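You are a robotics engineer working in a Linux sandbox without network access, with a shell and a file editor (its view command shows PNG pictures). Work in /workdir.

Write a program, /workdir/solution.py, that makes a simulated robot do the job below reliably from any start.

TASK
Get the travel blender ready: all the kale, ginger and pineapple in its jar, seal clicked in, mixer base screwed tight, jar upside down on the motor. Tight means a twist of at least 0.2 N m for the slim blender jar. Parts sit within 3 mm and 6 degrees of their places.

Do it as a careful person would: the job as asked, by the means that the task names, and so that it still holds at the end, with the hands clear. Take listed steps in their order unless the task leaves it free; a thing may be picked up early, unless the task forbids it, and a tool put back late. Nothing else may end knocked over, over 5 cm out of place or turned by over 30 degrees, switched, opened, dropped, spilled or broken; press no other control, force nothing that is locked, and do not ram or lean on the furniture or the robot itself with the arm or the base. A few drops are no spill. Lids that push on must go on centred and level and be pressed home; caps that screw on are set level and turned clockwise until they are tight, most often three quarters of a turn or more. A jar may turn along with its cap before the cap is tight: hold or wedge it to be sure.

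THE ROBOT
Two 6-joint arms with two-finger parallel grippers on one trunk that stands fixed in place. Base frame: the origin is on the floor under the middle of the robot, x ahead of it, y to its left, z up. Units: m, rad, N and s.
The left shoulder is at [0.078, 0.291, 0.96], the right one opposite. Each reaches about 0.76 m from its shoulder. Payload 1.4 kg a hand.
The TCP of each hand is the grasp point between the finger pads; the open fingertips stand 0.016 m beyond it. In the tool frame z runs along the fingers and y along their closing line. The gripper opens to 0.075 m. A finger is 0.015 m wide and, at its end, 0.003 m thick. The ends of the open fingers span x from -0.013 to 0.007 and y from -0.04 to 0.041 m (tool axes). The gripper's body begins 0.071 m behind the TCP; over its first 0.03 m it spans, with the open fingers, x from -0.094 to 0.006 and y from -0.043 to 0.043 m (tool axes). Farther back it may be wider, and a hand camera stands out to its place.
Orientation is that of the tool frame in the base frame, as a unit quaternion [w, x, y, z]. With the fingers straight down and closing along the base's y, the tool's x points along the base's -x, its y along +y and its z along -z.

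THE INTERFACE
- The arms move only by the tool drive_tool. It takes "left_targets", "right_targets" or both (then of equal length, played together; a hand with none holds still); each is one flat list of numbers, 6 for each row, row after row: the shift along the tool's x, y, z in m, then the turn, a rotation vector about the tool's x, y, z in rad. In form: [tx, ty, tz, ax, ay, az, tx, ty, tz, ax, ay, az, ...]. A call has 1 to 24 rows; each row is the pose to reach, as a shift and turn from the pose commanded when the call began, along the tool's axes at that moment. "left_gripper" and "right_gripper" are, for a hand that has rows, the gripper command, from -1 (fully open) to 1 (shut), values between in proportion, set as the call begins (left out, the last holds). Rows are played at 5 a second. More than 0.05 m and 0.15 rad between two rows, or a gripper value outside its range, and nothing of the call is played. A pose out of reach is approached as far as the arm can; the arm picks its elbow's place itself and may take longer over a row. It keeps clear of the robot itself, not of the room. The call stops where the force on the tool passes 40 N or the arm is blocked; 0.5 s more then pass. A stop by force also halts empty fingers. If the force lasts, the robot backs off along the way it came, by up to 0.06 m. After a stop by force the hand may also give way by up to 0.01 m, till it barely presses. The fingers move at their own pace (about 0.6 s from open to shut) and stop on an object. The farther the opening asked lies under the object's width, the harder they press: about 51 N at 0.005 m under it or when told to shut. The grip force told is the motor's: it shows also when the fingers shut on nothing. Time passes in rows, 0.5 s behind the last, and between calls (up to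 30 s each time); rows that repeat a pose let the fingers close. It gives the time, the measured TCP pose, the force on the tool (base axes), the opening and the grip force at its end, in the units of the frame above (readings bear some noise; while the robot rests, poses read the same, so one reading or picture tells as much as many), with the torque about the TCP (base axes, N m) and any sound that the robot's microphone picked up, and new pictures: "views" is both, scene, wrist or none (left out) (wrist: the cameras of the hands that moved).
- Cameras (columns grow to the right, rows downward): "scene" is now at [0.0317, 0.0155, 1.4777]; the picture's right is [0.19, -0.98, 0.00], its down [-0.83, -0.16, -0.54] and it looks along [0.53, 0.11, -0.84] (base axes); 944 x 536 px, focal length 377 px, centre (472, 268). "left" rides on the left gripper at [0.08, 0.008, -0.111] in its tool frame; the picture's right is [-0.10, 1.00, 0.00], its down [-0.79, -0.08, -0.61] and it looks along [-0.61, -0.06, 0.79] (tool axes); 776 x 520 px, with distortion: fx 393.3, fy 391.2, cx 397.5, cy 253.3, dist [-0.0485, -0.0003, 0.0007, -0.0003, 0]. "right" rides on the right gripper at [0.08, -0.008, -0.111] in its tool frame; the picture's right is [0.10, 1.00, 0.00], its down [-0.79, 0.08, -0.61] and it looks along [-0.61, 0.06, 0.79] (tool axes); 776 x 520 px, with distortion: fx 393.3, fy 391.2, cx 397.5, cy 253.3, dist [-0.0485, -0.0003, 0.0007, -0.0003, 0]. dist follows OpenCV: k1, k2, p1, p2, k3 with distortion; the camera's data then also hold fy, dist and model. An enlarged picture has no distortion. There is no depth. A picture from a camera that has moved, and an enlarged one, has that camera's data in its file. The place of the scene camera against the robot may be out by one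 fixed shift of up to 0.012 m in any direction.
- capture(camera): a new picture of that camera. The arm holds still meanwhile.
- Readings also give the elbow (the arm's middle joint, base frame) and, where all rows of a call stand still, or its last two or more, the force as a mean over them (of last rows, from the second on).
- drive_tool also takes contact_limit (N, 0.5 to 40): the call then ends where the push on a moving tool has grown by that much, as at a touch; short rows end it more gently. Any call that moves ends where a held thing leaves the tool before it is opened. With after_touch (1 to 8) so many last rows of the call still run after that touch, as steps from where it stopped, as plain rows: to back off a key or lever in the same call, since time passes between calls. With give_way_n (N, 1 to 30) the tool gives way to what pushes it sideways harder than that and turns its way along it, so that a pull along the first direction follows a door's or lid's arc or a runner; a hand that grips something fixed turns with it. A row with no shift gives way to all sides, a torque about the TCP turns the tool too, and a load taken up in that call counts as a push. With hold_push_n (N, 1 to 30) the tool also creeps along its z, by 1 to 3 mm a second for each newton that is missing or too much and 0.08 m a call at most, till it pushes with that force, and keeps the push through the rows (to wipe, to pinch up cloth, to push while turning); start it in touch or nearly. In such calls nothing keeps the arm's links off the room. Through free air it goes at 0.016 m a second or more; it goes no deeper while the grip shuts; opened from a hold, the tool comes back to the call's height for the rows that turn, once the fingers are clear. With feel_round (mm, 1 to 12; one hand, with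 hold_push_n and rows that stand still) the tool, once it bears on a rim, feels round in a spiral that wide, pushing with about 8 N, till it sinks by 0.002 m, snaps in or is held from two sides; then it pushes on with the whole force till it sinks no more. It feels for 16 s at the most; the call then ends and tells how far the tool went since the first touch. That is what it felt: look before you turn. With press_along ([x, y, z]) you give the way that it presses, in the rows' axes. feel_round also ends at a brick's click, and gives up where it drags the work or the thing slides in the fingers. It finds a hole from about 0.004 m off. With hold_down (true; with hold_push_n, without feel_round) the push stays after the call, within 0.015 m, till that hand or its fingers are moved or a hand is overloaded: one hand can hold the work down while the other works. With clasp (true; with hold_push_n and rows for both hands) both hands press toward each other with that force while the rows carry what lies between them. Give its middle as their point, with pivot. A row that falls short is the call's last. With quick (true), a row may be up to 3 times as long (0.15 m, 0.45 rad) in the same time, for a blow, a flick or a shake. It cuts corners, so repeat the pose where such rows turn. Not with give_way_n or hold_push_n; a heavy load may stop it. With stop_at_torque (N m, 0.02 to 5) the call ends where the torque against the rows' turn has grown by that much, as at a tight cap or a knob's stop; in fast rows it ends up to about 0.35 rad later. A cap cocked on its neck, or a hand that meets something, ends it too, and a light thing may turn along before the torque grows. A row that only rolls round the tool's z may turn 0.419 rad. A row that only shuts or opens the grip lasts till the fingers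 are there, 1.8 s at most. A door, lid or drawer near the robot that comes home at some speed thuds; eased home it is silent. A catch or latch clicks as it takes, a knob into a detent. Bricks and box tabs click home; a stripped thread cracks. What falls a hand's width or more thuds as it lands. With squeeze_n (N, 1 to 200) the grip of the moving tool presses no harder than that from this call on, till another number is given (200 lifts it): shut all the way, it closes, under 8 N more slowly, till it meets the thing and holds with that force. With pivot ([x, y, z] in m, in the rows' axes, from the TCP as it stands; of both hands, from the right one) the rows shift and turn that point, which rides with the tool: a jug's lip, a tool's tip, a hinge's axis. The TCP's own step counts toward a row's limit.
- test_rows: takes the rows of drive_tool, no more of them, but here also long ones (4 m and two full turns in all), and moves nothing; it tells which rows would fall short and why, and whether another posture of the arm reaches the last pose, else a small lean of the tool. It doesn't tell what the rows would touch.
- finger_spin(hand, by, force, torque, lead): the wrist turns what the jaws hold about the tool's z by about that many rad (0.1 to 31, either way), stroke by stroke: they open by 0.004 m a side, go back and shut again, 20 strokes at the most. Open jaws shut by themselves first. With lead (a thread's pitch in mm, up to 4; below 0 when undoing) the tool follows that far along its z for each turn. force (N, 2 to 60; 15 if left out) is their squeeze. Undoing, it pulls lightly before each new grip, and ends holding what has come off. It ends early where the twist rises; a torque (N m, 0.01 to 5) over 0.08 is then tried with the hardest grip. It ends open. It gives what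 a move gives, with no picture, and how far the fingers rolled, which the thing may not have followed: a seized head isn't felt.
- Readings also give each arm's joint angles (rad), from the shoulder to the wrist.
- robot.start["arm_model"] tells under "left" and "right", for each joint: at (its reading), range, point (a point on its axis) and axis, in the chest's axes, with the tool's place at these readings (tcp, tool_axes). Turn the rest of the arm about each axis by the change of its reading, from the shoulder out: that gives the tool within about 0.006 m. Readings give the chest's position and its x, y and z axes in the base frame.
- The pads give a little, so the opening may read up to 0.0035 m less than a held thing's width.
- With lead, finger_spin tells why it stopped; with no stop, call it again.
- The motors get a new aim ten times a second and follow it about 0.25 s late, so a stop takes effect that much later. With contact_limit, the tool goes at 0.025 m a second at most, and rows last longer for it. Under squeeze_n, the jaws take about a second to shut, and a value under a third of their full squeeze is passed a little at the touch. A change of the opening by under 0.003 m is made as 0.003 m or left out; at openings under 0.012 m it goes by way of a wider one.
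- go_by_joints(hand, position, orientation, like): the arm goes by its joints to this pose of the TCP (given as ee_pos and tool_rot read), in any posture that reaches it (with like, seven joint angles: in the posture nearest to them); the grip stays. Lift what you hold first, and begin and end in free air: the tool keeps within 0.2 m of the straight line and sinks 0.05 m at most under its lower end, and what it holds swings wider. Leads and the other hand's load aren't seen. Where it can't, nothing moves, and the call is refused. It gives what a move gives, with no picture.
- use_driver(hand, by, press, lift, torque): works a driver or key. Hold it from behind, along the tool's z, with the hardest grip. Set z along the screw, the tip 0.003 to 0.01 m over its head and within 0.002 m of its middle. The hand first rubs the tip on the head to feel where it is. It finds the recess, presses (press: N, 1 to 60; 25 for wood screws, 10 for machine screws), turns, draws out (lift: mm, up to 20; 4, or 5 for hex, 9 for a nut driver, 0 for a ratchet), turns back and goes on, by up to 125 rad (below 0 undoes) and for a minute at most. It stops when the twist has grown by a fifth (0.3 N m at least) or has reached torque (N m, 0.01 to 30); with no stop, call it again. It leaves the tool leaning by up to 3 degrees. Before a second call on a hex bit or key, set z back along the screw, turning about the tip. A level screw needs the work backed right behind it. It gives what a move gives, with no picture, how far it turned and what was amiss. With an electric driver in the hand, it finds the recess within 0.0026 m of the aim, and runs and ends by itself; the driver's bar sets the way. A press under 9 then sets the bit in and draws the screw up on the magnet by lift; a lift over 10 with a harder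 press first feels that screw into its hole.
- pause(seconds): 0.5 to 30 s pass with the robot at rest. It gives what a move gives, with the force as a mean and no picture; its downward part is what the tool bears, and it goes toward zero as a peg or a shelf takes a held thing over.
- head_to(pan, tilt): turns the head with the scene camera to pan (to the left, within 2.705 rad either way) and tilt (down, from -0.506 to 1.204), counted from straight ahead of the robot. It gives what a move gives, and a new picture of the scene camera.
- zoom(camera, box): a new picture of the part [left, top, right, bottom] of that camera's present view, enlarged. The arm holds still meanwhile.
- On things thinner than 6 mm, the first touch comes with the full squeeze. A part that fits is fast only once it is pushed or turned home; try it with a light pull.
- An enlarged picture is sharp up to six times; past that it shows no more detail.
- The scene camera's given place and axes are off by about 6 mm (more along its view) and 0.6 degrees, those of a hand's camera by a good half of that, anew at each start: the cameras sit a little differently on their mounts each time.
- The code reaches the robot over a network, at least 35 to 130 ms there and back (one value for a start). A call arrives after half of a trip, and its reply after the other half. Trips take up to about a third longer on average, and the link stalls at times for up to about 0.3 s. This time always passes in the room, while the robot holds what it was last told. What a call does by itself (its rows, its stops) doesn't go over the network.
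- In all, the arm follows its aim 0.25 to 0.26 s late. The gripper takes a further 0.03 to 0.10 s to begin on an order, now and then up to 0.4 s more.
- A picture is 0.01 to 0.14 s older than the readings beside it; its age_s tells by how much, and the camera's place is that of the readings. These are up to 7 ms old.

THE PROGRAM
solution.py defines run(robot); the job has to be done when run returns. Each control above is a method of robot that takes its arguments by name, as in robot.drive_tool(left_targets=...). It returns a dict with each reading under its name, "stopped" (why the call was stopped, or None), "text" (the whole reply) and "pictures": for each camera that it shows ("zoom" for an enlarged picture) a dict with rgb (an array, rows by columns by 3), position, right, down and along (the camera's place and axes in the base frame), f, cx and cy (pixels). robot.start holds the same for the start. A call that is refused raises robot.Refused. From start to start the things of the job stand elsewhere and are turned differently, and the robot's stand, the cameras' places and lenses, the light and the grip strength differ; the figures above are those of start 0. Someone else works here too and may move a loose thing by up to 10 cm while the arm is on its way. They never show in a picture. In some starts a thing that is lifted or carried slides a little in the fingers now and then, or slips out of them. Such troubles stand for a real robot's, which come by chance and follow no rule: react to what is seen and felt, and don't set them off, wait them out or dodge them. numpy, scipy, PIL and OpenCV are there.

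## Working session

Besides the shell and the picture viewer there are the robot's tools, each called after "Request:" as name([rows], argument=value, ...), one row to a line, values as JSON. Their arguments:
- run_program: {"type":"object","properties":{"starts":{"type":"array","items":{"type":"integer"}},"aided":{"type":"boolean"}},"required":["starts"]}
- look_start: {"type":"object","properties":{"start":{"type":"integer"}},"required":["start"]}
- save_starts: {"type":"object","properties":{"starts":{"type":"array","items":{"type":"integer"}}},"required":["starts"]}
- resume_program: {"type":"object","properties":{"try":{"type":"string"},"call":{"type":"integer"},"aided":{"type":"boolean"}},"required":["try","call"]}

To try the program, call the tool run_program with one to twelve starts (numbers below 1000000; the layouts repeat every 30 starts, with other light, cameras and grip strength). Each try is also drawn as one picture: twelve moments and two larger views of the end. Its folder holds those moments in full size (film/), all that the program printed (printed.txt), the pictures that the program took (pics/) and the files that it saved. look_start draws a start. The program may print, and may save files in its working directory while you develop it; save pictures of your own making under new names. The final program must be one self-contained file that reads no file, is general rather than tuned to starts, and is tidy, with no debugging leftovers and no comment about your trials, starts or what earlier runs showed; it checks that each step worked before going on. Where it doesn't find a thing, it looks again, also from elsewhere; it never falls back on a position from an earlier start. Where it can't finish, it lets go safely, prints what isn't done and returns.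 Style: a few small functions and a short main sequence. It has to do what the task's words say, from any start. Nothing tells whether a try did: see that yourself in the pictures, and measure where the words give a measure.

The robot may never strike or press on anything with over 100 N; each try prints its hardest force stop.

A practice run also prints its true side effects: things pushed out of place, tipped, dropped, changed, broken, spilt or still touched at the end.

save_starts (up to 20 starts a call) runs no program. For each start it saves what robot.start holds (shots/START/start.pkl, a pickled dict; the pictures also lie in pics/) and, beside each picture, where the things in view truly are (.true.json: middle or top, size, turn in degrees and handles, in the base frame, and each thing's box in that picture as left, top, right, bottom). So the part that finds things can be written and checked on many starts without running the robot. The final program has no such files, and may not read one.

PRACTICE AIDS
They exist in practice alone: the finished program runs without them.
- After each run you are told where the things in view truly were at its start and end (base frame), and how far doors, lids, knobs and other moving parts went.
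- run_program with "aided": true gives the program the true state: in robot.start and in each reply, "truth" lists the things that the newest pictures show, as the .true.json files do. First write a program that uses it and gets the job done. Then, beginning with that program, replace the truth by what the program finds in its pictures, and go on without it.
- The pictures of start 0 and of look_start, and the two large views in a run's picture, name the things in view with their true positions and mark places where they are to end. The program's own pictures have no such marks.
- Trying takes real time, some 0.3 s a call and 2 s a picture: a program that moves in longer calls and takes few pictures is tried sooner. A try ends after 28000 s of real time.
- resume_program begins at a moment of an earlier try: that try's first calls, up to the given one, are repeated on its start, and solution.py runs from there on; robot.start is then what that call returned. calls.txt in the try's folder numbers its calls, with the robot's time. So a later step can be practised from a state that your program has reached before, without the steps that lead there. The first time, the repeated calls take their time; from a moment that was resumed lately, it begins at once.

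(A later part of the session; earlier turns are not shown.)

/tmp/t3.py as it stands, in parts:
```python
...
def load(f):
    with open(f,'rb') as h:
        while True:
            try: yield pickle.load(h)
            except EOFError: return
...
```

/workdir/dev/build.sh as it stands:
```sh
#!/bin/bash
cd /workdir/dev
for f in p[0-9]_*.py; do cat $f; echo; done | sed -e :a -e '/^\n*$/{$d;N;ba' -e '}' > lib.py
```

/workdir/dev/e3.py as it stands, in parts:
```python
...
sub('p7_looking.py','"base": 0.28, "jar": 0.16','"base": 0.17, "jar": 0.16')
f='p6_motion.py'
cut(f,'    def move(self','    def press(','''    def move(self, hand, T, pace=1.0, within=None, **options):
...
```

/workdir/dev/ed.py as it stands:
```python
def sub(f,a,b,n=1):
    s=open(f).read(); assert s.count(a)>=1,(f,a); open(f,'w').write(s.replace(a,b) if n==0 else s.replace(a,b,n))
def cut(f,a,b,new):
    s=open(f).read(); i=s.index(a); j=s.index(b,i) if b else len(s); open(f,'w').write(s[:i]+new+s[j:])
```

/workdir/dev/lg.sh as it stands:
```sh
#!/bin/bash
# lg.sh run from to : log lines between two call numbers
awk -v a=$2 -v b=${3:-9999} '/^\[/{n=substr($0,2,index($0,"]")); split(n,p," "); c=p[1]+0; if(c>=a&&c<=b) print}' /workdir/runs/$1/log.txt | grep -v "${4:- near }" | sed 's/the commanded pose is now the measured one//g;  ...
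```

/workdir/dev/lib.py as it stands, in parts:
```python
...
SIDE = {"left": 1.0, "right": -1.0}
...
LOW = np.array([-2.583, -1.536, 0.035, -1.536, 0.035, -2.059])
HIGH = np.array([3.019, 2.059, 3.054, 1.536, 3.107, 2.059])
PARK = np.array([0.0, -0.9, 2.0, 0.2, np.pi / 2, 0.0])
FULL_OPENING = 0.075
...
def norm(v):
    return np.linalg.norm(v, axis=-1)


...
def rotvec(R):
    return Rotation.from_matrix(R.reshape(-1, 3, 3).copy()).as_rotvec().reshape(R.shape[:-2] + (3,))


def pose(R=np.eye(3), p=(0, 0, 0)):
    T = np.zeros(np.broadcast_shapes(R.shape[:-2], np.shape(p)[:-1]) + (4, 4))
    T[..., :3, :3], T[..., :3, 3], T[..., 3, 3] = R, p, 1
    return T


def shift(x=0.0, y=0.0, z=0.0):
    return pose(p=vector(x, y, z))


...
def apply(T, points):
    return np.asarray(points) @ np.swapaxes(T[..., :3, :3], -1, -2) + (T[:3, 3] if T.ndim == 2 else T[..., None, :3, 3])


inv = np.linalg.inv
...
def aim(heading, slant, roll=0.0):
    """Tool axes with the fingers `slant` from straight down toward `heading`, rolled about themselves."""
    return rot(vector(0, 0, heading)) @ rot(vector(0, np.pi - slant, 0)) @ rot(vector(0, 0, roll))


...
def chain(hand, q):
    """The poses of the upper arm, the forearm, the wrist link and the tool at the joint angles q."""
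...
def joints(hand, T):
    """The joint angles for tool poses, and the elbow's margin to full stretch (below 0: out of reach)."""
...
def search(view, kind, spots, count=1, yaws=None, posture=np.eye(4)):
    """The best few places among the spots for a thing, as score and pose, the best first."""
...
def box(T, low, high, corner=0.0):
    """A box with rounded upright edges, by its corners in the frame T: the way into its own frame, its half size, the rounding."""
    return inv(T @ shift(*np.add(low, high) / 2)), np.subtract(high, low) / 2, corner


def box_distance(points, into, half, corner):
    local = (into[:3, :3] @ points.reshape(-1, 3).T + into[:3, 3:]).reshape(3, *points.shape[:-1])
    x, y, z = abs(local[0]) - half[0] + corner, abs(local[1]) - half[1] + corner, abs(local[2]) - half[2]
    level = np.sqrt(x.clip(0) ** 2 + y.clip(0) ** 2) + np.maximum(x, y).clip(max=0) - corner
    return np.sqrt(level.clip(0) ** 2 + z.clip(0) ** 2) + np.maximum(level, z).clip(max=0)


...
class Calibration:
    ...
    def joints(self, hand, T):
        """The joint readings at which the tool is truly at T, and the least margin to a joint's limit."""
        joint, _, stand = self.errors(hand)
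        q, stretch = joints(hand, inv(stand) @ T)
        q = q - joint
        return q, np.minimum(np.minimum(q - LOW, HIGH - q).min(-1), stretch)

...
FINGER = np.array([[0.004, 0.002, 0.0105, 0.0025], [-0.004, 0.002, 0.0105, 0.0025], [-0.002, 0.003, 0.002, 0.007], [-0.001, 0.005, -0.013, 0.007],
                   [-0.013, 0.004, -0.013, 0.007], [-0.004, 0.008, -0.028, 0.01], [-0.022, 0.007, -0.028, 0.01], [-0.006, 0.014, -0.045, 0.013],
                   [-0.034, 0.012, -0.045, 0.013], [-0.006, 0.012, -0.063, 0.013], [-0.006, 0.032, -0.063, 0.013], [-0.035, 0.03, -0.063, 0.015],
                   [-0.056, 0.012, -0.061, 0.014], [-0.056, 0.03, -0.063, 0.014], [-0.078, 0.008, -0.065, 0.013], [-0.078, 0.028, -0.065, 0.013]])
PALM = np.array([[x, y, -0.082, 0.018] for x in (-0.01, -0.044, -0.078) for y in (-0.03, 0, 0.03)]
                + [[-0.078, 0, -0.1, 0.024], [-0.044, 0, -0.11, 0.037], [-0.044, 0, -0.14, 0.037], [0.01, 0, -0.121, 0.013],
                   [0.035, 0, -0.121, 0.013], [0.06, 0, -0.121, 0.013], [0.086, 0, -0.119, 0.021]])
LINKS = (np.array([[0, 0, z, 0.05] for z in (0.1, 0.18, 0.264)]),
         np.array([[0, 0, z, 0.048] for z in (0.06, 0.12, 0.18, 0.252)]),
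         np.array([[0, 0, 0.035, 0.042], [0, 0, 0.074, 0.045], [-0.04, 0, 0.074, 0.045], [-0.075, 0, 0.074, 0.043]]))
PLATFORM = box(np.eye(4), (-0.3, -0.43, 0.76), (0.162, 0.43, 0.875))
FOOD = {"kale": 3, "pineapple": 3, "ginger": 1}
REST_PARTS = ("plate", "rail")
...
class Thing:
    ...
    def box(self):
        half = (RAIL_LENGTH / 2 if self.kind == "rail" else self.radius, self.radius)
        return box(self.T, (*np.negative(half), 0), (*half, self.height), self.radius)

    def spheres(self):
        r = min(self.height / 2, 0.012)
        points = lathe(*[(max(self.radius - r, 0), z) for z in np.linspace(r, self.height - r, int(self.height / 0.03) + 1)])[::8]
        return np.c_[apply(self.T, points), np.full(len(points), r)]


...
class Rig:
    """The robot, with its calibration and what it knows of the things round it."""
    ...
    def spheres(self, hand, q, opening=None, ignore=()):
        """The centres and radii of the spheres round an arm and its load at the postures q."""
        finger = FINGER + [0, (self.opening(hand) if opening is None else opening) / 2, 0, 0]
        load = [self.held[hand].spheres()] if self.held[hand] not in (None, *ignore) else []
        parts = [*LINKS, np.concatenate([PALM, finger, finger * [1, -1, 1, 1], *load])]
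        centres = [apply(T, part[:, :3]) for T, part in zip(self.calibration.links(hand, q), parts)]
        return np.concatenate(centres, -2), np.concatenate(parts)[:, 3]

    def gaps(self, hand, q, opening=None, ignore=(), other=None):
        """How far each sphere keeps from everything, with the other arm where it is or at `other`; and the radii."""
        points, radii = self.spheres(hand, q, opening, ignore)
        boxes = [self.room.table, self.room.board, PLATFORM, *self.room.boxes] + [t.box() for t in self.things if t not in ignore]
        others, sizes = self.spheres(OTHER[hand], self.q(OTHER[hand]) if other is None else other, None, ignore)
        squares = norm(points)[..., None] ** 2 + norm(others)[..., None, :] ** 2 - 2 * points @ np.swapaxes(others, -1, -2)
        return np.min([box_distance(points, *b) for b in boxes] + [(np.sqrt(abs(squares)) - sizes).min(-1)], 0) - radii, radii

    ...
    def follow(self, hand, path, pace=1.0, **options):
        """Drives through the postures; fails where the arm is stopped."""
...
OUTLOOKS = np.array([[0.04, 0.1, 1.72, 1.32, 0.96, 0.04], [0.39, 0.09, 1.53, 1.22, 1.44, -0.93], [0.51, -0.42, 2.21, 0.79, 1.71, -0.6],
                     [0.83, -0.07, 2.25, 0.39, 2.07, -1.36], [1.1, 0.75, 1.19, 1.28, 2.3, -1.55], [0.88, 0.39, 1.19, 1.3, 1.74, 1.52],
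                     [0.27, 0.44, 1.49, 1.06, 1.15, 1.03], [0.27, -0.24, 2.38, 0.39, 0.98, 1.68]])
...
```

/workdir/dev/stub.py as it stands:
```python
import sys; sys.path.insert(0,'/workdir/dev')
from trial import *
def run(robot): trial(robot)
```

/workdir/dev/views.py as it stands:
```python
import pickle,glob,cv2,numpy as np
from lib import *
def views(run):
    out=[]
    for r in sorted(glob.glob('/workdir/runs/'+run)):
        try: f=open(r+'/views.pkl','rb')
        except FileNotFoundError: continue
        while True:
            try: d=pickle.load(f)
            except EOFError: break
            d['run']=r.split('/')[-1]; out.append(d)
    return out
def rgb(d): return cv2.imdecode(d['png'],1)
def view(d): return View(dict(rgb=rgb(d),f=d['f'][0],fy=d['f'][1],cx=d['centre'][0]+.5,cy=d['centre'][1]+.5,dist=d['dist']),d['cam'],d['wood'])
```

```bash
cd /workdir/runs; for r in 056_*; do echo == $r; grep -E "pressed|snap|thud|reach into" $r/log.txt | sed 's/  */ /g' | cut -c1-130; done; cd ../dev; ./lg.sh 056_start164 100 330 | grep -v "things\|sweep_rim" | head -90
```

```text
== 056_start158
[138 216s] plan reach into the base 1.01
[150 234s] pressed 10 [ 0.182 0.232 -17.334] 0.0393
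[151 234s] [151] drive_tool {'hold_push_n': 16, 'press_along': [0.21998055405833863, 0.005616410366387186, 0.9754880889948291]} ->
[151 237s] pressed 16 [ -0.447 0.21 -18.583] 0.0393
== 056_start160
[115 159s] plan reach into the base 1.01
[123 171s] [123] drive_tool {'hold_push_n': 10, 'press_along': [0.21448561989584167, -0.0022478918063086393, 0.9767245598633852]} 
[123 174s] pressed 10 [ 0.36 0.878 -18.362] 0.0392
== 056_start162
[115 151s] plan reach into the base 1.01
[123 166s] pressed 10 [ -0.349 0.359 -16.835] 0.0391
[124 166s] [124] drive_tool {'hold_push_n': 16, 'press_along': [0.21938424573336424, -0.0015982822668560652, 0.9756372267486506]} 
[124 168s] pressed 16 [ -0.525 0.648 -18.184] 0.0389
== 056_start164
[142 216s] plan reach into the base 0.97
[156 239s] pressed 10 [-23.764 8.038 -1.814] 0.0391
[157 242s] pressed 16 [-25.432 8.232 -2.259] 0.0391
[158 245s] pressed 22 [-26.162 8.528 -2.898] 0.0391
[203 296s] plan reach into the base 0.97
[217 319s] pressed 10 [-19.891 5.291 -2.383] 0.0391
[218 322s] pressed 16 [-22.118 5.418 -2.692] 0.0391
[219 326s] pressed 22 [-23.945 6.033 -3.135] 0.0391
[257 371s] plan reach into the base 0.96
[270 393s] pressed 10 [-16.086 2.285 -2.189] 0.0391
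[271 396s] pressed 16 [-18.137 2.903 -3.135] 0.0391
[272 399s] pressed 22 [-18.149 2.579 -3.369] 0.0391
[344 484s] plan reach into the base 0.99
[354 502s] pressed 10 [ 0.493 -0.137 -16.494] 0.0391
[355 502s] [355] drive_tool {'hold_push_n': 16, 'press_along': [0.2168765486605935, 0.0008810578534304493, 0.9761986408401353]} ->
[355 505s] pressed 16 [ 0.312 0.177 -17.336] 0.0391
== 056_start165
[129 187s] plan reach into the base 1.01
[141 203s] [141] drive_tool {'hold_push_n': 10, 'press_along': [0.2163752745116707, -0.00017124433419309773, 0.9763102535850872]} 
[141 206s] pressed 10 [ -0.018 0.355 -18.501] 0.0397
== 056_start167
[116 162s] plan reach into the base 1.01
[125 172s] [125] drive_tool {'hold_push_n': 10, 'press_along': [0.21618764218075257, -4.796315747378968e-05, 0.9763518326238046]} 
[126 178s] pressed 10 [ 0.541 -0.295 -17.073] 0.0394
== 056_start169
[146 206s] plan reach into the base 0.97
[156 222s] [156] drive_tool {'hold_push_n': 10, 'press_along': [0.22166329394165002, 0.0012022775333859082, 0.9751225249411843]} -
[156 225s] pressed 10 [ 0.564 -1.204 -16.225] 0.0389
== 056_start181
[117 165s] plan reach into the base 1.01
[129 181s] [129] drive_tool {'hold_push_n': 10, 'press_along': [0.21916151815078702, 0.0009051528612318862, 0.9756881723481837]} -
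[129 184s] pressed 10 [ -1.461 0.404 -16.744] 0.0392
[100 168s] in hand ring err [6. 0. 3.] open 0.0044 12.3
[103 173s] fit base 0.56 moved [ 0. 0. 0. -1.3 -0.6 0. ] err [-0. -1. 1.]
[105 173s] fit 0.78 [ 2.7 -1.4 -1.6 0.4 0.8 -0.4]
[105 173s] fit 0.77 [ 0.1 -1.6 -3.9 0.4 0.7 -0.5]
[105 173s] fit 0.68 [ 0.6 -1.6 -1.6 0.3 -0. -0.4]
[105 173s] hold ring [0.61 0.83 0.83 0.84]
[105 173s] hold moved 1.2 before err [-1. -2. -0.] after err [-0. -1. -0.]
[112 181s] in hand ring err [-1. -0. -0.] open 0.0044 12.4
[115 184s] truth seal ring [0.257, 0.301, 0.773] [0.054, 0.052, 0.004] yaw -115.0 tilt 0 [0.771, 0.775]
[115 184s] truth small mixer base [0.257, 0.301, 0.77] [0.06, 0.06, 0.036] yaw 100.0 tilt 0 [0.752, 0.788]
[115 184s] press_seal 
[115 184s] plan press the seal in 1.00
[118 188s] fit base 0.69 moved [0. 0. 0. 0.6 0.5 0. ] err [ 0. -0. 1.]
[129 201s] truth seal ring [0.257, 0.3, 0.773] [0.054, 0.052, 0.004] yaw -115.0 tilt 0 [0.771, 0.775]
[129 201s] truth small mixer base [0.257, 0.3, 0.77] [0.06, 0.06, 0.036] yaw 103.0 tilt 0 [0.752, 0.788]
[139 216s] truth seal ring [0.258, 0.3, 0.773] [0.054, 0.052, 0.004] yaw -115.0 tilt 0 [0.771, 0.775]
[139 216s] truth small mixer base [0.258, 0.3, 0.77] [0.06, 0.06, 0.036] yaw 103.0 tilt 0 [0.752, 0.788]
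[141 216s] fit base 0.89 moved [ 0. 0. 0. 0.6 -0.7 0. ] err [-0. 0. 1.]
[142 216s] plan reach into the base 0.97
[144 220s] [144] drive_tool {} -> None left hand out of reach, approached as far as the arm can: row 11 (row 11: the arm would meet the robot's body; short by 0.001 m and
[146 223s] fit base 0.77 moved [ 0. 0. 0. 0.1 -0.3 0. ] err [ 0. -0. 1.]
[147 223s] [147] drive_tool {} -> None left hand out of reach, approached as far as the arm can: row 2 (row 2: the arm would meet the robot's body; short by 0.003 m and 0
[148 225s] [148] drive_tool {} -> None left hand out of reach, approached as far as the arm can: row 1 (row 1: the arm would meet the robot's body; short by 0.004 m and 0
[149 226s] [149] drive_tool {} -> None left hand out of reach, approached as far as the arm can: row 1 (row 1: the arm would meet the robot's body; short by 0.003 m and 0
[150 227s] [150] drive_tool {} -> None left hand out of reach, approached as far as the arm can: row 1 (row 1: the arm would meet the robot's body; short by 0.003 m and 0
[151 228s] [151] drive_tool {} -> None left hand out of reach, approached as far as the arm can: row 1 (row 1: the arm would meet the robot's body; short by 0.003 m and 0
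[152 229s] [152] drive_tool {} -> None left hand out of reach, approached as far as the arm can: row 1 (row 1: the arm would meet the robot's body; short by 0.002 m and 0
[153 229s] [153] drive_tool {} -> None left hand out of reach, approached as far as the arm can: row 1 (row 1: the arm would meet the robot's body; short by 0.003 m and 0
[156 239s] pressed 10 [-23.764 8.038 -1.814] 0.0391
[157 242s] pressed 16 [-25.432 8.232 -2.259] 0.0391
[158 245s] pressed 22 [-26.162 8.528 -2.898] 0.0391
[161 248s] ! fit_seal call 161 the seal did not click
[161 248s] Trying again, since the seal did not click.
[161 248s] free_hands 
[163 254s] survey 
[168 254s] fit_seal 
[168 254s] press_seal 
[168 254s] plan press the seal in 1.00
[171 261s] fit base 0.75 moved [ 0. 0. 0. -0.5 -0.1 0. ] err [-0. -1. 1.]
[189 281s] truth seal ring [0.259, 0.299, 0.773] [0.054, 0.052, 0.004] yaw -117.0 tilt 0 [0.771, 0.775]
[189 281s] truth small mixer base [0.259, 0.299, 0.77] [0.06, 0.06, 0.036] yaw 103.0 tilt 0 [0.752, 0.788]
[200 296s] truth seal ring [0.259, 0.299, 0.773] [0.054, 0.052, 0.004] yaw -117.0 tilt 0 [0.771, 0.775]
[200 296s] truth small mixer base [0.259, 0.299, 0.77] [0.06, 0.06, 0.036] yaw 103.0 tilt 0 [0.752, 0.788]
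[202 296s] fit base 0.88 moved [ 0. 0. 0. -0.1 1.1 0. ] err [-0. 1. 1.]
[203 296s] plan reach into the base 0.97
[205 300s] [205] drive_tool {} -> None left hand out of reach, approached as far as the arm can: row 9 (row 9: the arm would meet the robot's body; short by 0.001 m and 0
[207 303s] fit base 0.81 moved [ 0. 0. 0. 0.3 -1.6 0. ] err [-0. -1. 1.]
[208 303s] [208] drive_tool {} -> None left hand out of reach, approached as far as the arm can: row 2 (row 2: the arm would meet the robot's body; short by 0.003 m and 0
[209 305s] [209] drive_tool {} -> None left hand out of reach, approached as far as the arm can: row 1 (row 1: the arm would meet the robot's body; short by 0.003 m and 0
[210 306s] [210] drive_tool {} -> None left hand out of reach, approached as far as the arm can: row 1 (row 1: the arm would meet the robot's body; short by 0.003 m and 0
[211 307s] [211] drive_tool {} -> None left hand out of reach, approached as far as the arm can: row 1 (row 1: the arm would meet the robot's body; short by 0.003 m and 0
[212 308s] [212] drive_tool {} -> None left hand out of reach, approached as far as the arm can: row 1 (row 1: the arm would meet the robot's body; short by 0.003 m and 0
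[213 309s] [213] drive_tool {} -> None left hand out of reach, approached as far as the arm can: row 1 (row 1: the arm would meet the robot's body; short by 0.002 m and 0
[214 310s] [214] drive_tool {} -> None left hand out of reach, approached as far as the arm can: row 1 (row 1: the arm would meet the robot's body; short by 0.003 m and 0
[217 319s] pressed 10 [-19.891 5.291 -2.383] 0.0391
[218 322s] pressed 16 [-22.118 5.418 -2.692] 0.0391
[219 326s] pressed 22 [-23.945 6.033 -3.135] 0.0391
[222 328s] ! fit_seal call 222 the seal did not click
[222 328s] Trying again, since the seal did not click.
[222 328s] free_hands 
[224 334s] survey 
[229 334s] fit_seal 
[229 334s] press_seal 
[229 334s] plan press the seal in 1.00
[232 341s] fit base 0.77 moved [ 0. 0. 0. -0.2 -0.2 0. ] err [-0. -1. 1.]
[243 354s] truth seal ring [0.259, 0.299, 0.773] [0.054, 0.052, 0.004] yaw -127.0 tilt 0 [0.771, 0.775]
[243 354s] truth small mixer base [0.259, 0.3, 0.77] [0.06, 0.06, 0.036] yaw 93.0 tilt 0 [0.752, 0.788]
[254 371s] truth seal ring [0.26, 0.3, 0.773] [0.054, 0.052, 0.004] yaw -127.0 tilt 0 [0.771, 0.775]
[254 371s] truth small mixer base [0.26, 0.3, 0.77] [0.06, 0.06, 0.036] yaw 93.0 tilt 0 [0.752, 0.788]
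[256 371s] fit base 0.85 moved [0. 0. 0. 0.7 0.8 0. ] err [ 1. -0. 1.]
[257 371s] plan reach into the base 0.96
[259 375s] [259] drive_tool {} -> None left hand out of reach, approached as far as the arm can: row 8 (row 8: the arm would meet the robot's body; short by 0.001 m and 0
[261 377s] fit base 0.81 moved [ 0. 0. 0. -0.2 -0.8 0. ] err [ 0. -1. 1.]
[262 377s] [262] drive_tool {} -> None left hand out of reach, approached as far as the arm can: row 2 (row 2: the arm would meet the robot's body; short by 0.003 m and 0
[263 380s] [263] drive_tool {} -> None left hand out of reach, approached as far as the arm can: row 1 (row 1: the arm would meet the robot's body; short by 0.003 m and 0
[264 381s] [264] drive_tool {} -> None left hand out of reach, approached as far as the arm can: row 1 (row 1: the arm would meet the robot's body; short by 0.003 m and 0
[265 381s] [265] drive_tool {} -> None left hand out of reach, approached as far as the arm can: row 1 (row 1: the arm would meet the robot's body; short by 0.003 m and 0
[266 382s] [266] drive_tool {} -> None left hand out of reach, approached as far as the arm can: row 1 (row 1: the arm would meet the robot's body; short by 0.003 m and 0
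[267 383s] [267] drive_tool {} -> None left hand out of reach, approached as far as the arm can: row 1 (row 1: the arm would meet the robot's body; short by 0.002 m and 0
[270 393s] pressed 10 [-16.086 2.285 -2.189] 0.0391
[271 396s] pressed 16 [-18.137 2.903 -3.135] 0.0391
[272 399s] pressed 22 [-18.149 2.579 -3.369] 0.0391
[275 402s] ! fit_seal call 275 the seal did not click
[275 402s] Trying again, since the seal did not click.
[275 402s] free_hands 
[277 408s] survey 
[282 408s] fit_seal 
[282 408s] press_seal 
[282 408s] plan press the seal in 1.00
[285 415s] fit base 0.73 moved [ 0. 0. 0. -0.4 -0.2 0. ] err [ 0. -1. 1.]
```

```bash
cd /workdir/runs; grep -l "robot's body" */log.txt | tr '\n' ' '; echo; grep -h "out of reach, approached" */log.txt | sed 's/.*(row [0-9]*: //; s/;.*//; s/).*//' | sort | uniq -c; grep -h "robot's body" 056_start164/log.txt | head -2; grep -E "^ *14[3-8][ .:]" 056_start164/calls.txt | cut -c1-400; ls 056_start164 056_start164/pics | head -40
```

```text
037_start149/log.txt 056_start164/log.txt 
     25 the arm would meet the robot's body
[144 220s]      [144] drive_tool {} -> None left hand out of reach, approached as far as the arm can: row 11 (row 11: the arm would meet the robot's body; short by 0.001 m and 0.14 rad)
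[147 223s]      [147] drive_tool {} -> None left hand out of reach, approached as far as the arm can: row 2 (row 2: the arm would meet the robot's body; short by 0.003 m and 0.105 rad)
143 220.0 s drive_tool
144 222.8 s drive_tool
145 222.9 s capture
146 224.0 s zoom
147 225.3 s drive_tool
148 226.1 s drive_tool
056_start164:
cal.pkl
calls.txt
crops0.png
fill_jar.pkl
film
film.png
fit_seal.pkl
log.txt
mount.pkl
pics
printed.txt
screw_base.pkl
solution.py
views.pkl

056_start164/pics:
000_left.json
000_left.png
000_right.json
000_right.png
000_scene.json
000_scene.png
004_scene.json
004_scene.png
005_scene.json
005_scene.png
006_zoom.json
006_zoom.png
007_zoom.json
007_zoom.png
008_zoom.json
008_zoom.png
009_zoom.json
009_zoom.png
012_left.json
012_left.png
014_left.json
014_left.png
017_left.json
```

```bash
cd /workdir/dev; grep "robot's body" ../runs/037_start149/log.txt | cut -c1-260; cat > /tmp/t.py <<'EOF'
from views import *
np.set_printoptions(precision=3,suppress=True,linewidth=200)
for d in views('056_start164'):
    if d['n'] in (146,207,261) :
        T=d['tools']['left']; print(d['n'],T, joints('left',T)); q=joints('left',T)[0]
        for L in chain('left',q): print(L[:3,3])
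        print('cam',d['cam'][:3,3])
EOF
PYTHONPATH=. python3 /tmp/t.py | head -24; ls ../runs/056_start164/film; ls ../runs/056_start164/pics | grep "^14[0-9]"
```

```text
[233 334s]          [233] drive_tool {} -> None right hand out of reach, approached as far as the arm can: row 1 (row 1: the arm would meet the robot's body; short by 0.003 m and 0.0 rad)
[234 334s]          [234] drive_tool {} -> None right hand out of reach, approached as far as the arm can: row 1 (row 1: the arm would meet the robot's body; short by 0.004 m and 0.0 rad)
00_0s.png
01_16s.png
02_54s.png
03_80s.png
04_100s.png
05_145s.png
06_183s.png
07_254s.png
08_319s.png
09_393s.png
10_513s.png
11_519s.png
140_left.json
140_left.png
141_zoom.json
141_zoom.png
142_left.json
142_left.pngTraceback (most recent call last):
  File "/tmp/t.py", line 1, in <module>
    from views import *
  File "/workdir/dev/views.py", line 1, in <module>
    import pickle,glob,cv2,numpy as np
ModuleNotFoundError: No module named 'cv2'
```

```bash
cd /workdir/dev; PYTHONPATH=.:$PYTHONPATH python3 /tmp/t.py | head -24; ./lg.sh 037_start149 222 236
```

```text
146 [[-0.959  0.274  0.073  0.227]
 [ 0.28   0.957  0.083  0.303]
 [-0.047  0.1   -0.994  0.837]
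 [ 0.     0.     0.     1.   ]] (array([ 0.117, -0.126,  2.546,  0.658,  1.662, -0.167]), np.float64(3.310680104432473))
[0.08  0.298 0.96 ]
[0.047 0.302 1.222]
[0.252 0.277 1.078]
[0.227 0.303 0.837]
cam [0.15  0.324 0.941]
207 [[-0.971  0.231  0.058  0.232]
 [ 0.235  0.969  0.074  0.299]
 [-0.039  0.086 -0.996  0.836]
 [ 0.     0.     0.     1.   ]] (array([ 0.117, -0.089,  2.514,  0.667,  1.651, -0.121]), np.float64(3.263727905381308))
[0.08  0.298 0.96 ]
[0.057 0.3   1.223]
[0.261 0.276 1.077]
[0.232 0.299 0.836]
cam [0.155 0.318 0.941]
261 [[-0.989  0.132  0.063  0.237]
 [ 0.137  0.988  0.073  0.297]
 [-0.053  0.08  -0.995  0.836]
 [ 0.     0.     0.     1.   ]] (array([ 0.102, -0.07 ,  2.498,  0.658,  1.65 , -0.035]), np.float64(3.2382317348350567))
[0.08  0.298 0.96 ]
[0.061 0.3   1.223]
[226 319s] things rest@[ 0.623 -0.186 0.74 ] motor@[0.515 0.103 0.74 ] jar@[0.328 0.171 0.752] base@[0.209 0.079 0.74 ] ring@[ 0.623 -0.186 0.755]
[226 319s] fit_seal 
[226 319s] bring_base base@[0.209 0.079 0.74 ] 
[226 319s] plan stand the base 0.94
[226 319s] relocate base@[0.209 0.079 0.74 ] 
[226 319s] plan move the base 0.61
[226 319s] take right base@[0.209 0.079 0.74 ] T[0.213 0.077 0.765] z[-0.68 0.4 -0.62] 
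[226 319s] grasp right base@[0.209 0.079 0.74 ] T[0.213 0.077 0.765] z[-0.68 0.4 -0.62] 
[231 331s] fit base 0.76 moved [ 0. 0. 0. -4.1 -1.9 0. ] err [-3. -2. 1.]
[231 331s] close_on right base@[0.205 0.077 0.74 ] T[0.209 0.075 0.765] z[-0.68 0.4 -0.62] 
[233 334s] [233] drive_tool {} -> None right hand out of reach, approached as far as the arm can: row 1 (row 1: the arm would meet the robot's body; short by 0.003 m and 
[234 334s] [234] drive_tool {} -> None right hand out of reach, approached as far as the arm can: row 1 (row 1: the arm would meet the robot's body; short by 0.004 m and 
```

View /workdir/runs/056_start164/film/08_319s.png

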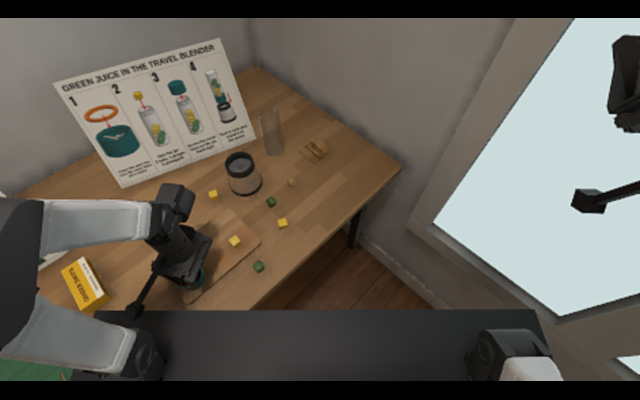

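```bash
cd /workdir/dev; cat > ../solution.py <<'EOF'
import sys; sys.path.insert(0,'/workdir/dev')
from harness import *
def run(robot):
    rig=Rig(robot); out=[]
    for h in SIDE: rig.follow(h,[PARK],opening=FULL_OPENING)
    rng=np.random.default_rng(1)
    for hand in SIDE:
        q0=np.array([0.4,0.1,1.7,1.2,1.57,0]); rig.follow(hand,[q0])
        q0=rig.q(hand); n=0
        while n<350:
            p=rng.uniform([0.12,-0.2,0.76],[0.42,0.55,1.0])*[1,SIDE[hand],1]
            T=pose(aim(rng.uniform(-np.pi,np.pi),rng.uniform(0,1.7),rng.uniform(-2,2)*(rng.random()<0.5)),p)
            q,m=joints(hand,T)
            if min(m,(q-LOW).min(),(HIGH-q).min())<0.05: continue
            pts,r=rig.spheres(hand,q,0.06)
            if (box_distance(pts,*PLATFORM)-r).min()<-0.005: continue
            qs=np.linspace(q0,q,25)[1:]; poses=inv(chain(hand,q0)[-1])@chain(hand,qs)[-1]
            try: rep=robot.test_rows(**{hand+'_targets':np.c_[poses[:,:3,3],rotvec(poses[:,:3,:3])].ravel().tolist()})['text']
            except robot.Refused as e: rep='REFUSED '+str(e)
            out.append((hand,qs,rep)); n+=1
        rig.follow(hand,[PARK])
    pickle.dump(out,open('tests.pkl','wb'))
EOF
```

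```text
(no output)
```

Request:
run_program(starts=[0], aided=true)

```text
start 0: the program ran to its end; ended at 68 s after 706 calls; force stops 0; side effects: none; picture: runs/057_start0/film.png
truly, at the start (base frame, m): small mixer base middle [0.503, -0.086, 0.758], turned 124.0 degrees; pineapple cube middle [0.374, 0.366, 0.752], turned 120.0 degrees; pineapple cube middle [0.477, 0.26, 0.752], turned 31.0 degrees; pineapple cube middle [0.412, -0.046, 0.752], turned 93.0 degrees; ginger nub middle [0.382, 0.032, 0.751], turned -90.0 degrees; kale wad middle [0.469, 0.066, 0.752], turned 38.0 degrees; kale wad middle [0.346, -0.004, 0.752], turned 98.0 degrees; kale wad middle [0.294, 0.064, 0.752], turned 127.0 degrees; seal ring middle [0.714, -0.105, 0.757], turned -28.0 degrees; slim blender jar middle [0.678, 0.04, 0.817], turned 115.0 degrees; small chopping board middle [0.339, 0.219, 0.746], turned -45.0 degrees; travel blender motor middle [0.548, 0.138, 0.791], turned -45.0 degrees; ginger shot pack middle [0.244, 0.477, 0.758], turned 43.0 degrees
truly, at the end (base frame, m): small mixer base middle [0.503, -0.086, 0.758], turned 124.0 degrees; pineapple cube middle [0.374, 0.366, 0.752], turned 120.0 degrees; pineapple cube middle [0.477, 0.26, 0.752], turned 31.0 degrees; pineapple cube middle [0.412, -0.046, 0.752], turned 93.0 degrees; ginger nub middle [0.382, 0.032, 0.751], turned -90.0 degrees; kale wad middle [0.469, 0.066, 0.752], turned 38.0 degrees; kale wad middle [0.346, -0.004, 0.752], turned 98.0 degrees; kale wad middle [0.294, 0.064, 0.752], turned 127.0 degrees; seal ring middle [0.714, -0.105, 0.757], turned -28.0 degrees; slim blender jar middle [0.678, 0.04, 0.817], turned 115.0 degrees
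```

```bash
cd /workdir/dev; cat > /tmp/t.py <<'EOF'
import pickle,re,collections
from lib import *
o=pickle.load(open('/workdir/runs/057_start0/tests.pkl','rb'))
c=collections.Counter(re.sub(r'[-\d.]+','#',t)[:260] for _,_,t in o)
for k,v in c.most_common(12): print(v,k)
print([t for _,_,t in o if 'body' in t][:2])
EOF
PYTHONPATH=.:$PYTHONPATH python3 /tmp/t.py
```

```text
672 every row is in reach
3 right hand would fall short: row #, #, #, #, #, #, #, # (row #: the arm would meet the robot's body; short by # m and # rad; no clear posture reaches the last pose from here; it does with the tool turned by [#, #, #] rad about the base axes)
2 left hand would fall short: row #, #, # (row #: the arm would meet the robot's body; short by # m and # rad; no clear posture reaches the last pose from here; it does with the tool turned by [#, #, #] rad about the base axes)
2 left hand would fall short: row # (row #: the arm would meet the robot's body; short by # m and # rad; no clear posture reaches the last pose from here; it does with the tool turned by [#, #, #] rad about the base axes)
2 left hand would fall short: row #, #, #, #, #, #, # (row #: the arm would meet the robot's body; short by # m and # rad; no clear posture reaches the last pose from here)
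2 right hand would fall short: row #, #, #, #, # (row #: the arm would meet the robot's body; short by # m and # rad; no clear posture reaches the last pose from here)
2 right hand would fall short: row #, #, #, #, # (row #: the arm would meet the robot's body; short by # m and # rad; no clear posture reaches the last pose from here; it does with the tool turned by [#, #, #] rad about the base axes)
2 right hand would fall short: row #, #, #, # (row #: the arm would meet the robot's body; short by # m and # rad; no clear posture reaches the last pose from here; it does with the tool turned by [#, #, #] rad about the base axes)
1 left hand would fall short: row #, #, #, #, # (row #: the arm would meet the robot's body; short by # m and # rad; no clear posture reaches the last pose from here)
1 left hand would fall short: row #, #, #, # (row #: joint # at its end (# is at the shoulder); short by # m and # rad; another posture of the arm reaches the last pose)
1 right hand would fall short: row #, #, #, # (row #: the arm would meet the robot's body; short by # m and # rad; no clear posture reaches the last pose from here)
1 right hand would fall short: row # (row #: the arm would meet the robot's body; short by # m and # rad; no clear posture reaches the last pose from here)
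["left hand would fall short: row 22, 23, 24 (row 22: the arm would meet the robot's body; short by 0.006 m and 0.07 rad; no clear posture reaches the last pose from here; it does with the tool turned by [0.122, 0.227, 0.0] rad about the base axes)", "left hand would fall short: row 20, 21, 22, 23, 24 (row 20: the arm would meet the robot's body; short by 0.012 m and 0.035 rad; no clear posture reaches the last pose from here)"]
```

```bash
cd /workdir/dev; cat > /tmp/t.py <<'EOF'
import pickle,re,collections
from lib import *
np.set_printoptions(precision=3,suppress=True,linewidth=200)
o=pickle.load(open('/workdir/runs/057_start0/tests.pkl','rb'))
def sph(hand,q):
    finger = FINGER + [0, 0.0375, 0, 0]
    parts = [*LINKS, np.concatenate([PALM, finger, finger * [1, -1, 1, 1]])]
    return np.concatenate([apply(T, part[:, :3]) for T, part in zip(chain(hand, q), parts)], -2), np.concatenate(parts)[:, 3]
def sh(hand): return box(shift(0.06,0.3*SIDE[hand],0.86),(-0.06,-0.06,0),(0.06,0.06,0.14),0.06)
ok=[]
for hand,qs,t in o:
    m=re.search(r'\(row (\d+): (.*?);',t)
    k=int(m[1])-1 if m else 23
    p,r=sph(hand,qs[k]); a=box_distance(p,*PLATFORM)-r; b=(np.minimum(box_distance(p,*sh('left')),box_distance(p,*sh('right')))-r); b[0]=9
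    own=(norm(p[10:,None]-p[:5])-r[10:,None]-r[:5])
    if m: print(hand,m[2][:22],qs[k].round(2),'plat %.3f #%d'%(a.min(),a.argmin()),p[a.argmin()],'sh %.3f #%d'%(b.min(),b.argmin()),p[b.argmin()],'own %.3f'%own.min(),np.unravel_index(own.argmin(),own.shape)[0]+10)
    else: ok.append((a.min(),b.min(),own.min()))
ok=np.array(ok); print(np.sort(ok,0)[:25].T)
EOF
PYTHONPATH=.:$PYTHONPATH python3 /tmp/t.py
```

```text
left the arm would meet the [ 1.45 -0.93  2.51  0.95  2.33  0.7 ] plat 0.087 #26 [0.04  0.229 0.983] sh -0.007 #26 [0.04  0.229 0.983] own 0.065 26
left the arm would meet the [-0.4  -1.15  2.62  1.07  1.41 -0.73] plat 0.035 #43 [0.168 0.318 0.912] sh -0.009 #11 [0.128 0.315 0.997] own 0.045 26
left the arm would meet the [ 0.26 -0.48  2.46  0.84  1.57  0.01] plat 0.062 #43 [0.223 0.216 0.898] sh -0.021 #26 [0.118 0.284 0.996] own 0.031 26
left the arm would meet the [-0.18  0.07  2.34  1.42  2.52  1.08] plat 0.022 #43 [0.151 0.427 0.899] sh -0.000 #26 [0.139 0.286 0.97 ] own 0.035 26
left the arm would meet the [-0.27 -0.18  2.5   1.22  0.53 -1.06] plat 0.046 #26 [0.113 0.332 0.942] sh -0.019 #26 [0.113 0.332 0.942] own 0.059 53
left joint 6 at its end (1  [-1.1  -0.06  1.93  1.42  1.75  1.73] plat 0.086 #27 [0.163 0.456 0.959] sh 0.090 #1 [0.064 0.308 1.14 ] own 0.073 22
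left the arm would meet the [-0.96 -0.14  2.4   0.93  1.29 -1.76] plat -0.001 #45 [0.153 0.436 0.865] sh 0.061 #54 [0.144 0.407 0.936] own 0.109 22
left the arm would meet the [ 0.49 -0.84  2.38  1.26  1.67  0.22] plat 0.073 #43 [0.146 0.218 0.951] sh 0.023 #26 [0.038 0.285 1.044] own -0.019 26
right the arm would meet the [ 0.13 -0.62  2.36  1.37  1.58  0.97] plat 0.062 #43 [ 0.122 -0.276  0.94 ] sh -0.014 #50 [ 0.118 -0.291  0.995] own 0.024 53
right the arm would meet the [ 0.25 -0.68  2.46  1.33  1.57  1.56] plat 0.045 #43 [ 0.122 -0.235  0.922] sh -0.020 #54 [ 0.102 -0.281  0.995] own 0.034 54
right the arm would meet the [-0.62 -0.89  2.41  1.41  0.61 -1.11] plat 0.098 #26 [ 0.077 -0.347  0.994] sh -0.027 #26 [ 0.077 -0.347  0.994] own 0.036 26
right the arm would meet the [ 0.94 -0.03  2.3   0.84  1.6   0.97] plat -0.005 #43 [ 0.16  -0.144  0.859] sh 0.090 #1 [ 0.069 -0.288  1.14 ] own 0.115 22
right the arm would meet the [1.8  0.09 2.36 1.02 2.78 0.95] plat 0.005 #37 [ 0.079 -0.069  0.893] sh 0.032 #26 [ 0.041 -0.189  0.917] own 0.093 22
right the arm would meet the [-0.04 -0.5   2.37  1.33  1.65  1.02] plat 0.052 #43 [ 0.133 -0.296  0.93 ] sh -0.007 #53 [ 0.116 -0.314  1.006] own 0.032 53
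right joint 6 at its end (1  [-1.13  0.52  1.96  1.32  0.87  1.33] plat 0.043 #58 [ 0.168 -0.462  0.921] sh 0.076 #1 [ 0.107 -0.4    1.116] own 0.079 22
right the arm would meet the [-0.52 -0.85  2.4   1.14  1.39 -0.3 ] plat 0.075 #43 [ 0.176 -0.39   0.951] sh 0.009 #26 [ 0.053 -0.329  1.03 ] own -0.001 26
right the arm would meet the [ 0.81 -0.77  2.52  0.79  2.22  0.47] plat 0.081 #26 [ 0.099 -0.233  0.977] sh -0.003 #26 [ 0.099 -0.233  0.977] own 0.067 26
right the arm would meet the [-0.81 -0.24  2.37  1.2   0.87 -0.34] plat 0.043 #43 [ 0.196 -0.334  0.905] sh 0.004 #26 [ 0.093 -0.338  1.025] own -0.008 26
right the arm would meet the [ 0.29 -0.19  2.49  0.81  1.33  0.16] plat 0.024 #27 [ 0.189 -0.17   0.866] sh -0.005 #26 [ 0.117 -0.25   0.982] own 0.036 26
right the arm would meet the [-0.07 -0.6   2.46  1.19  1.63 -0.91] plat 0.035 #27 [ 0.143 -0.33   0.912] sh -0.012 #37 [ 0.121 -0.298  0.982] own 0.052 37
right the arm would meet the [ 0.61 -0.99  2.41  1.01  1.41 -0.12] plat 0.090 #0 [ 0.008 -0.336  1.015] sh 0.003 #26 [ 0.077 -0.298  1.024] own 0.008 26
right the arm would meet the [ 1.06 -0.24  2.4   1.06  2.41  0.26] plat 0.045 #37 [ 0.16  -0.172  0.933] sh -0.010 #26 [ 0.101 -0.254  1.011] own 0.009 26
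right the arm would meet the [ 0.41 -0.43  2.51  0.73  0.99 -0.25] plat 0.040 #27 [ 0.167 -0.125  0.917] sh -0.005 #26 [ 0.131 -0.271  0.967] own 0.058 26
right the arm would meet the [-0.96 -0.44  2.4   1.15  1.48  0.21] plat 0.028 #43 [ 0.112 -0.395  0.906] sh 0.018 #26 [ 0.104 -0.309  1.039] own -0.007 26
right the arm would meet the [-0.12 -0.66  2.41  1.04  1.59 -0.18] plat 0.066 #27 [ 0.205 -0.29   0.928] sh 0.005 #26 [ 0.087 -0.328  1.026] own 0.006 26
right the arm would meet the [ 0.73 -0.54  2.6   0.54  1.68  0.19] plat 0.043 #30 [ 0.201 -0.131  0.907] sh 0.004 #26 [ 0.109 -0.231  0.952] own 0.078 26
right the arm would meet the [ 0.44 -0.77  2.5   0.75  1.66  0.08] plat 0.098 #26 [ 0.113 -0.269  0.994] sh -0.020 #26 [ 0.113 -0.269  0.994] own 0.046 26
right the arm would meet the [-0.03 -0.66  2.44  1.25  1.4  -1.13] plat 0.041 #27 [ 0.142 -0.3    0.919] sh -0.021 #37 [ 0.111 -0.289  0.992] own 0.041 37
[[-0.012 -0.011 -0.008 -0.008 -0.005 -0.004 -0.004 -0.004 -0.003 -0.003 -0.002 -0.002 -0.002 -0.001 -0.001 -0.001 -0.     0.     0.     0.     0.     0.001  0.002  0.002  0.003]
 [-0.025 -0.014 -0.013 -0.008 -0.008 -0.007 -0.004 -0.    -0.     0.     0.001  0.001  0.002  0.003  0.004  0.004  0.005  0.005  0.006  0.006  0.009  0.009  0.01   0.012  0.012]
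 [-0.     0.01   0.02   0.02   0.021  0.027  0.029  0.031  0.032  0.032  0.035  0.036  0.036  0.038  0.039  0.039  0.041  0.043  0.043  0.043  0.044  0.045  0.045  0.046  0.046]]
```

```bash
cd /workdir/dev; cat > /tmp/e.py <<'EOF'
from ed import *
sub('p6_motion.py','for z in (0.1, 0.18, 0.264)]','for z in (0.21, 0.264)]')
sub('p6_motion.py','''PLATFORM = box(np.eye(4), (-0.3, -0.43, 0.76), (0.162, 0.43, 0.875))
''','''TRUNK = [box(np.eye(4), (-0.3, -0.43, 0.76), (0.162, 0.43, 0.875))] + [box(shift(0.06, y), (-0.067, -0.067, 0.87), (0.067, 0.067, 1.06), 0.067) for y in (-0.3, 0.3)]
''')
sub('p6_motion.py','self.room.board, PLATFORM, *','self.room.board, *TRUNK, *')
EOF
PYTHONPATH=. python3 /tmp/e.py && ./build.sh; cat > /tmp/t.py <<'EOF'
import pickle,re,collections
from lib import *
np.set_printoptions(precision=3,suppress=True,linewidth=200)
o=pickle.load(open('/workdir/runs/057_start0/tests.pkl','rb'))
def sph(hand,q):
    finger = FINGER + [0, 0.0375, 0, 0]
    parts = [*LINKS, np.concatenate([PALM, finger, finger * [1, -1, 1, 1]])]
    return np.concatenate([apply(T, part[:, :3]) for T, part in zip(chain(hand, q), parts)], -2), np.concatenate(parts)[:, 3]
def cl(hand,q):
    p,r=sph(hand,q); return (np.min([box_distance(p,*b) for b in TRUNK],0)-r).min(-1)
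ok=[];bad=[]
for hand,qs,t in o:
    m=re.search(r'\(row (\d+): the arm would meet',t)
    (bad if m else ok).append(cl(hand,qs[int(m[1])-1 if m else 23]))
print(np.sort(bad)); print(np.percentile(ok,[1,5,10,25,50]))
print(cl('left',PARK),cl('left',OUTLOOKS),cl('right',OUTLOOKS),cl('left',np.array([0.463, 0.138, 1.627, 1.377, 1.574, 0.461])))
print(cl('left',np.array([ 0.117, -0.126,  2.546,  0.658,  1.662, -0.167])))
EOF
PYTHONPATH=.:$PYTHONPATH python3 /tmp/t.py
```

```text
[-0.057 -0.051 -0.049 -0.042 -0.038 -0.038 -0.037 -0.036 -0.035 -0.028 -0.028 -0.027 -0.027 -0.026 -0.025 -0.022 -0.019 -0.014 -0.012 -0.012 -0.01  -0.007 -0.005 -0.003 -0.001  0.005]
[-0.032 -0.008  0.003  0.03   0.05 ]
0.03329835565510189 [0.059 0.059 0.042 0.059 0.06  0.05  0.05  0.054] [0.059 0.059 0.042 0.059 0.06  0.05  0.05  0.054] 0.05800355138315226
-0.010355813214038247
```

```bash
cd /workdir/dev; cp stub.py ../solution.py
```

```text
(no output)
```

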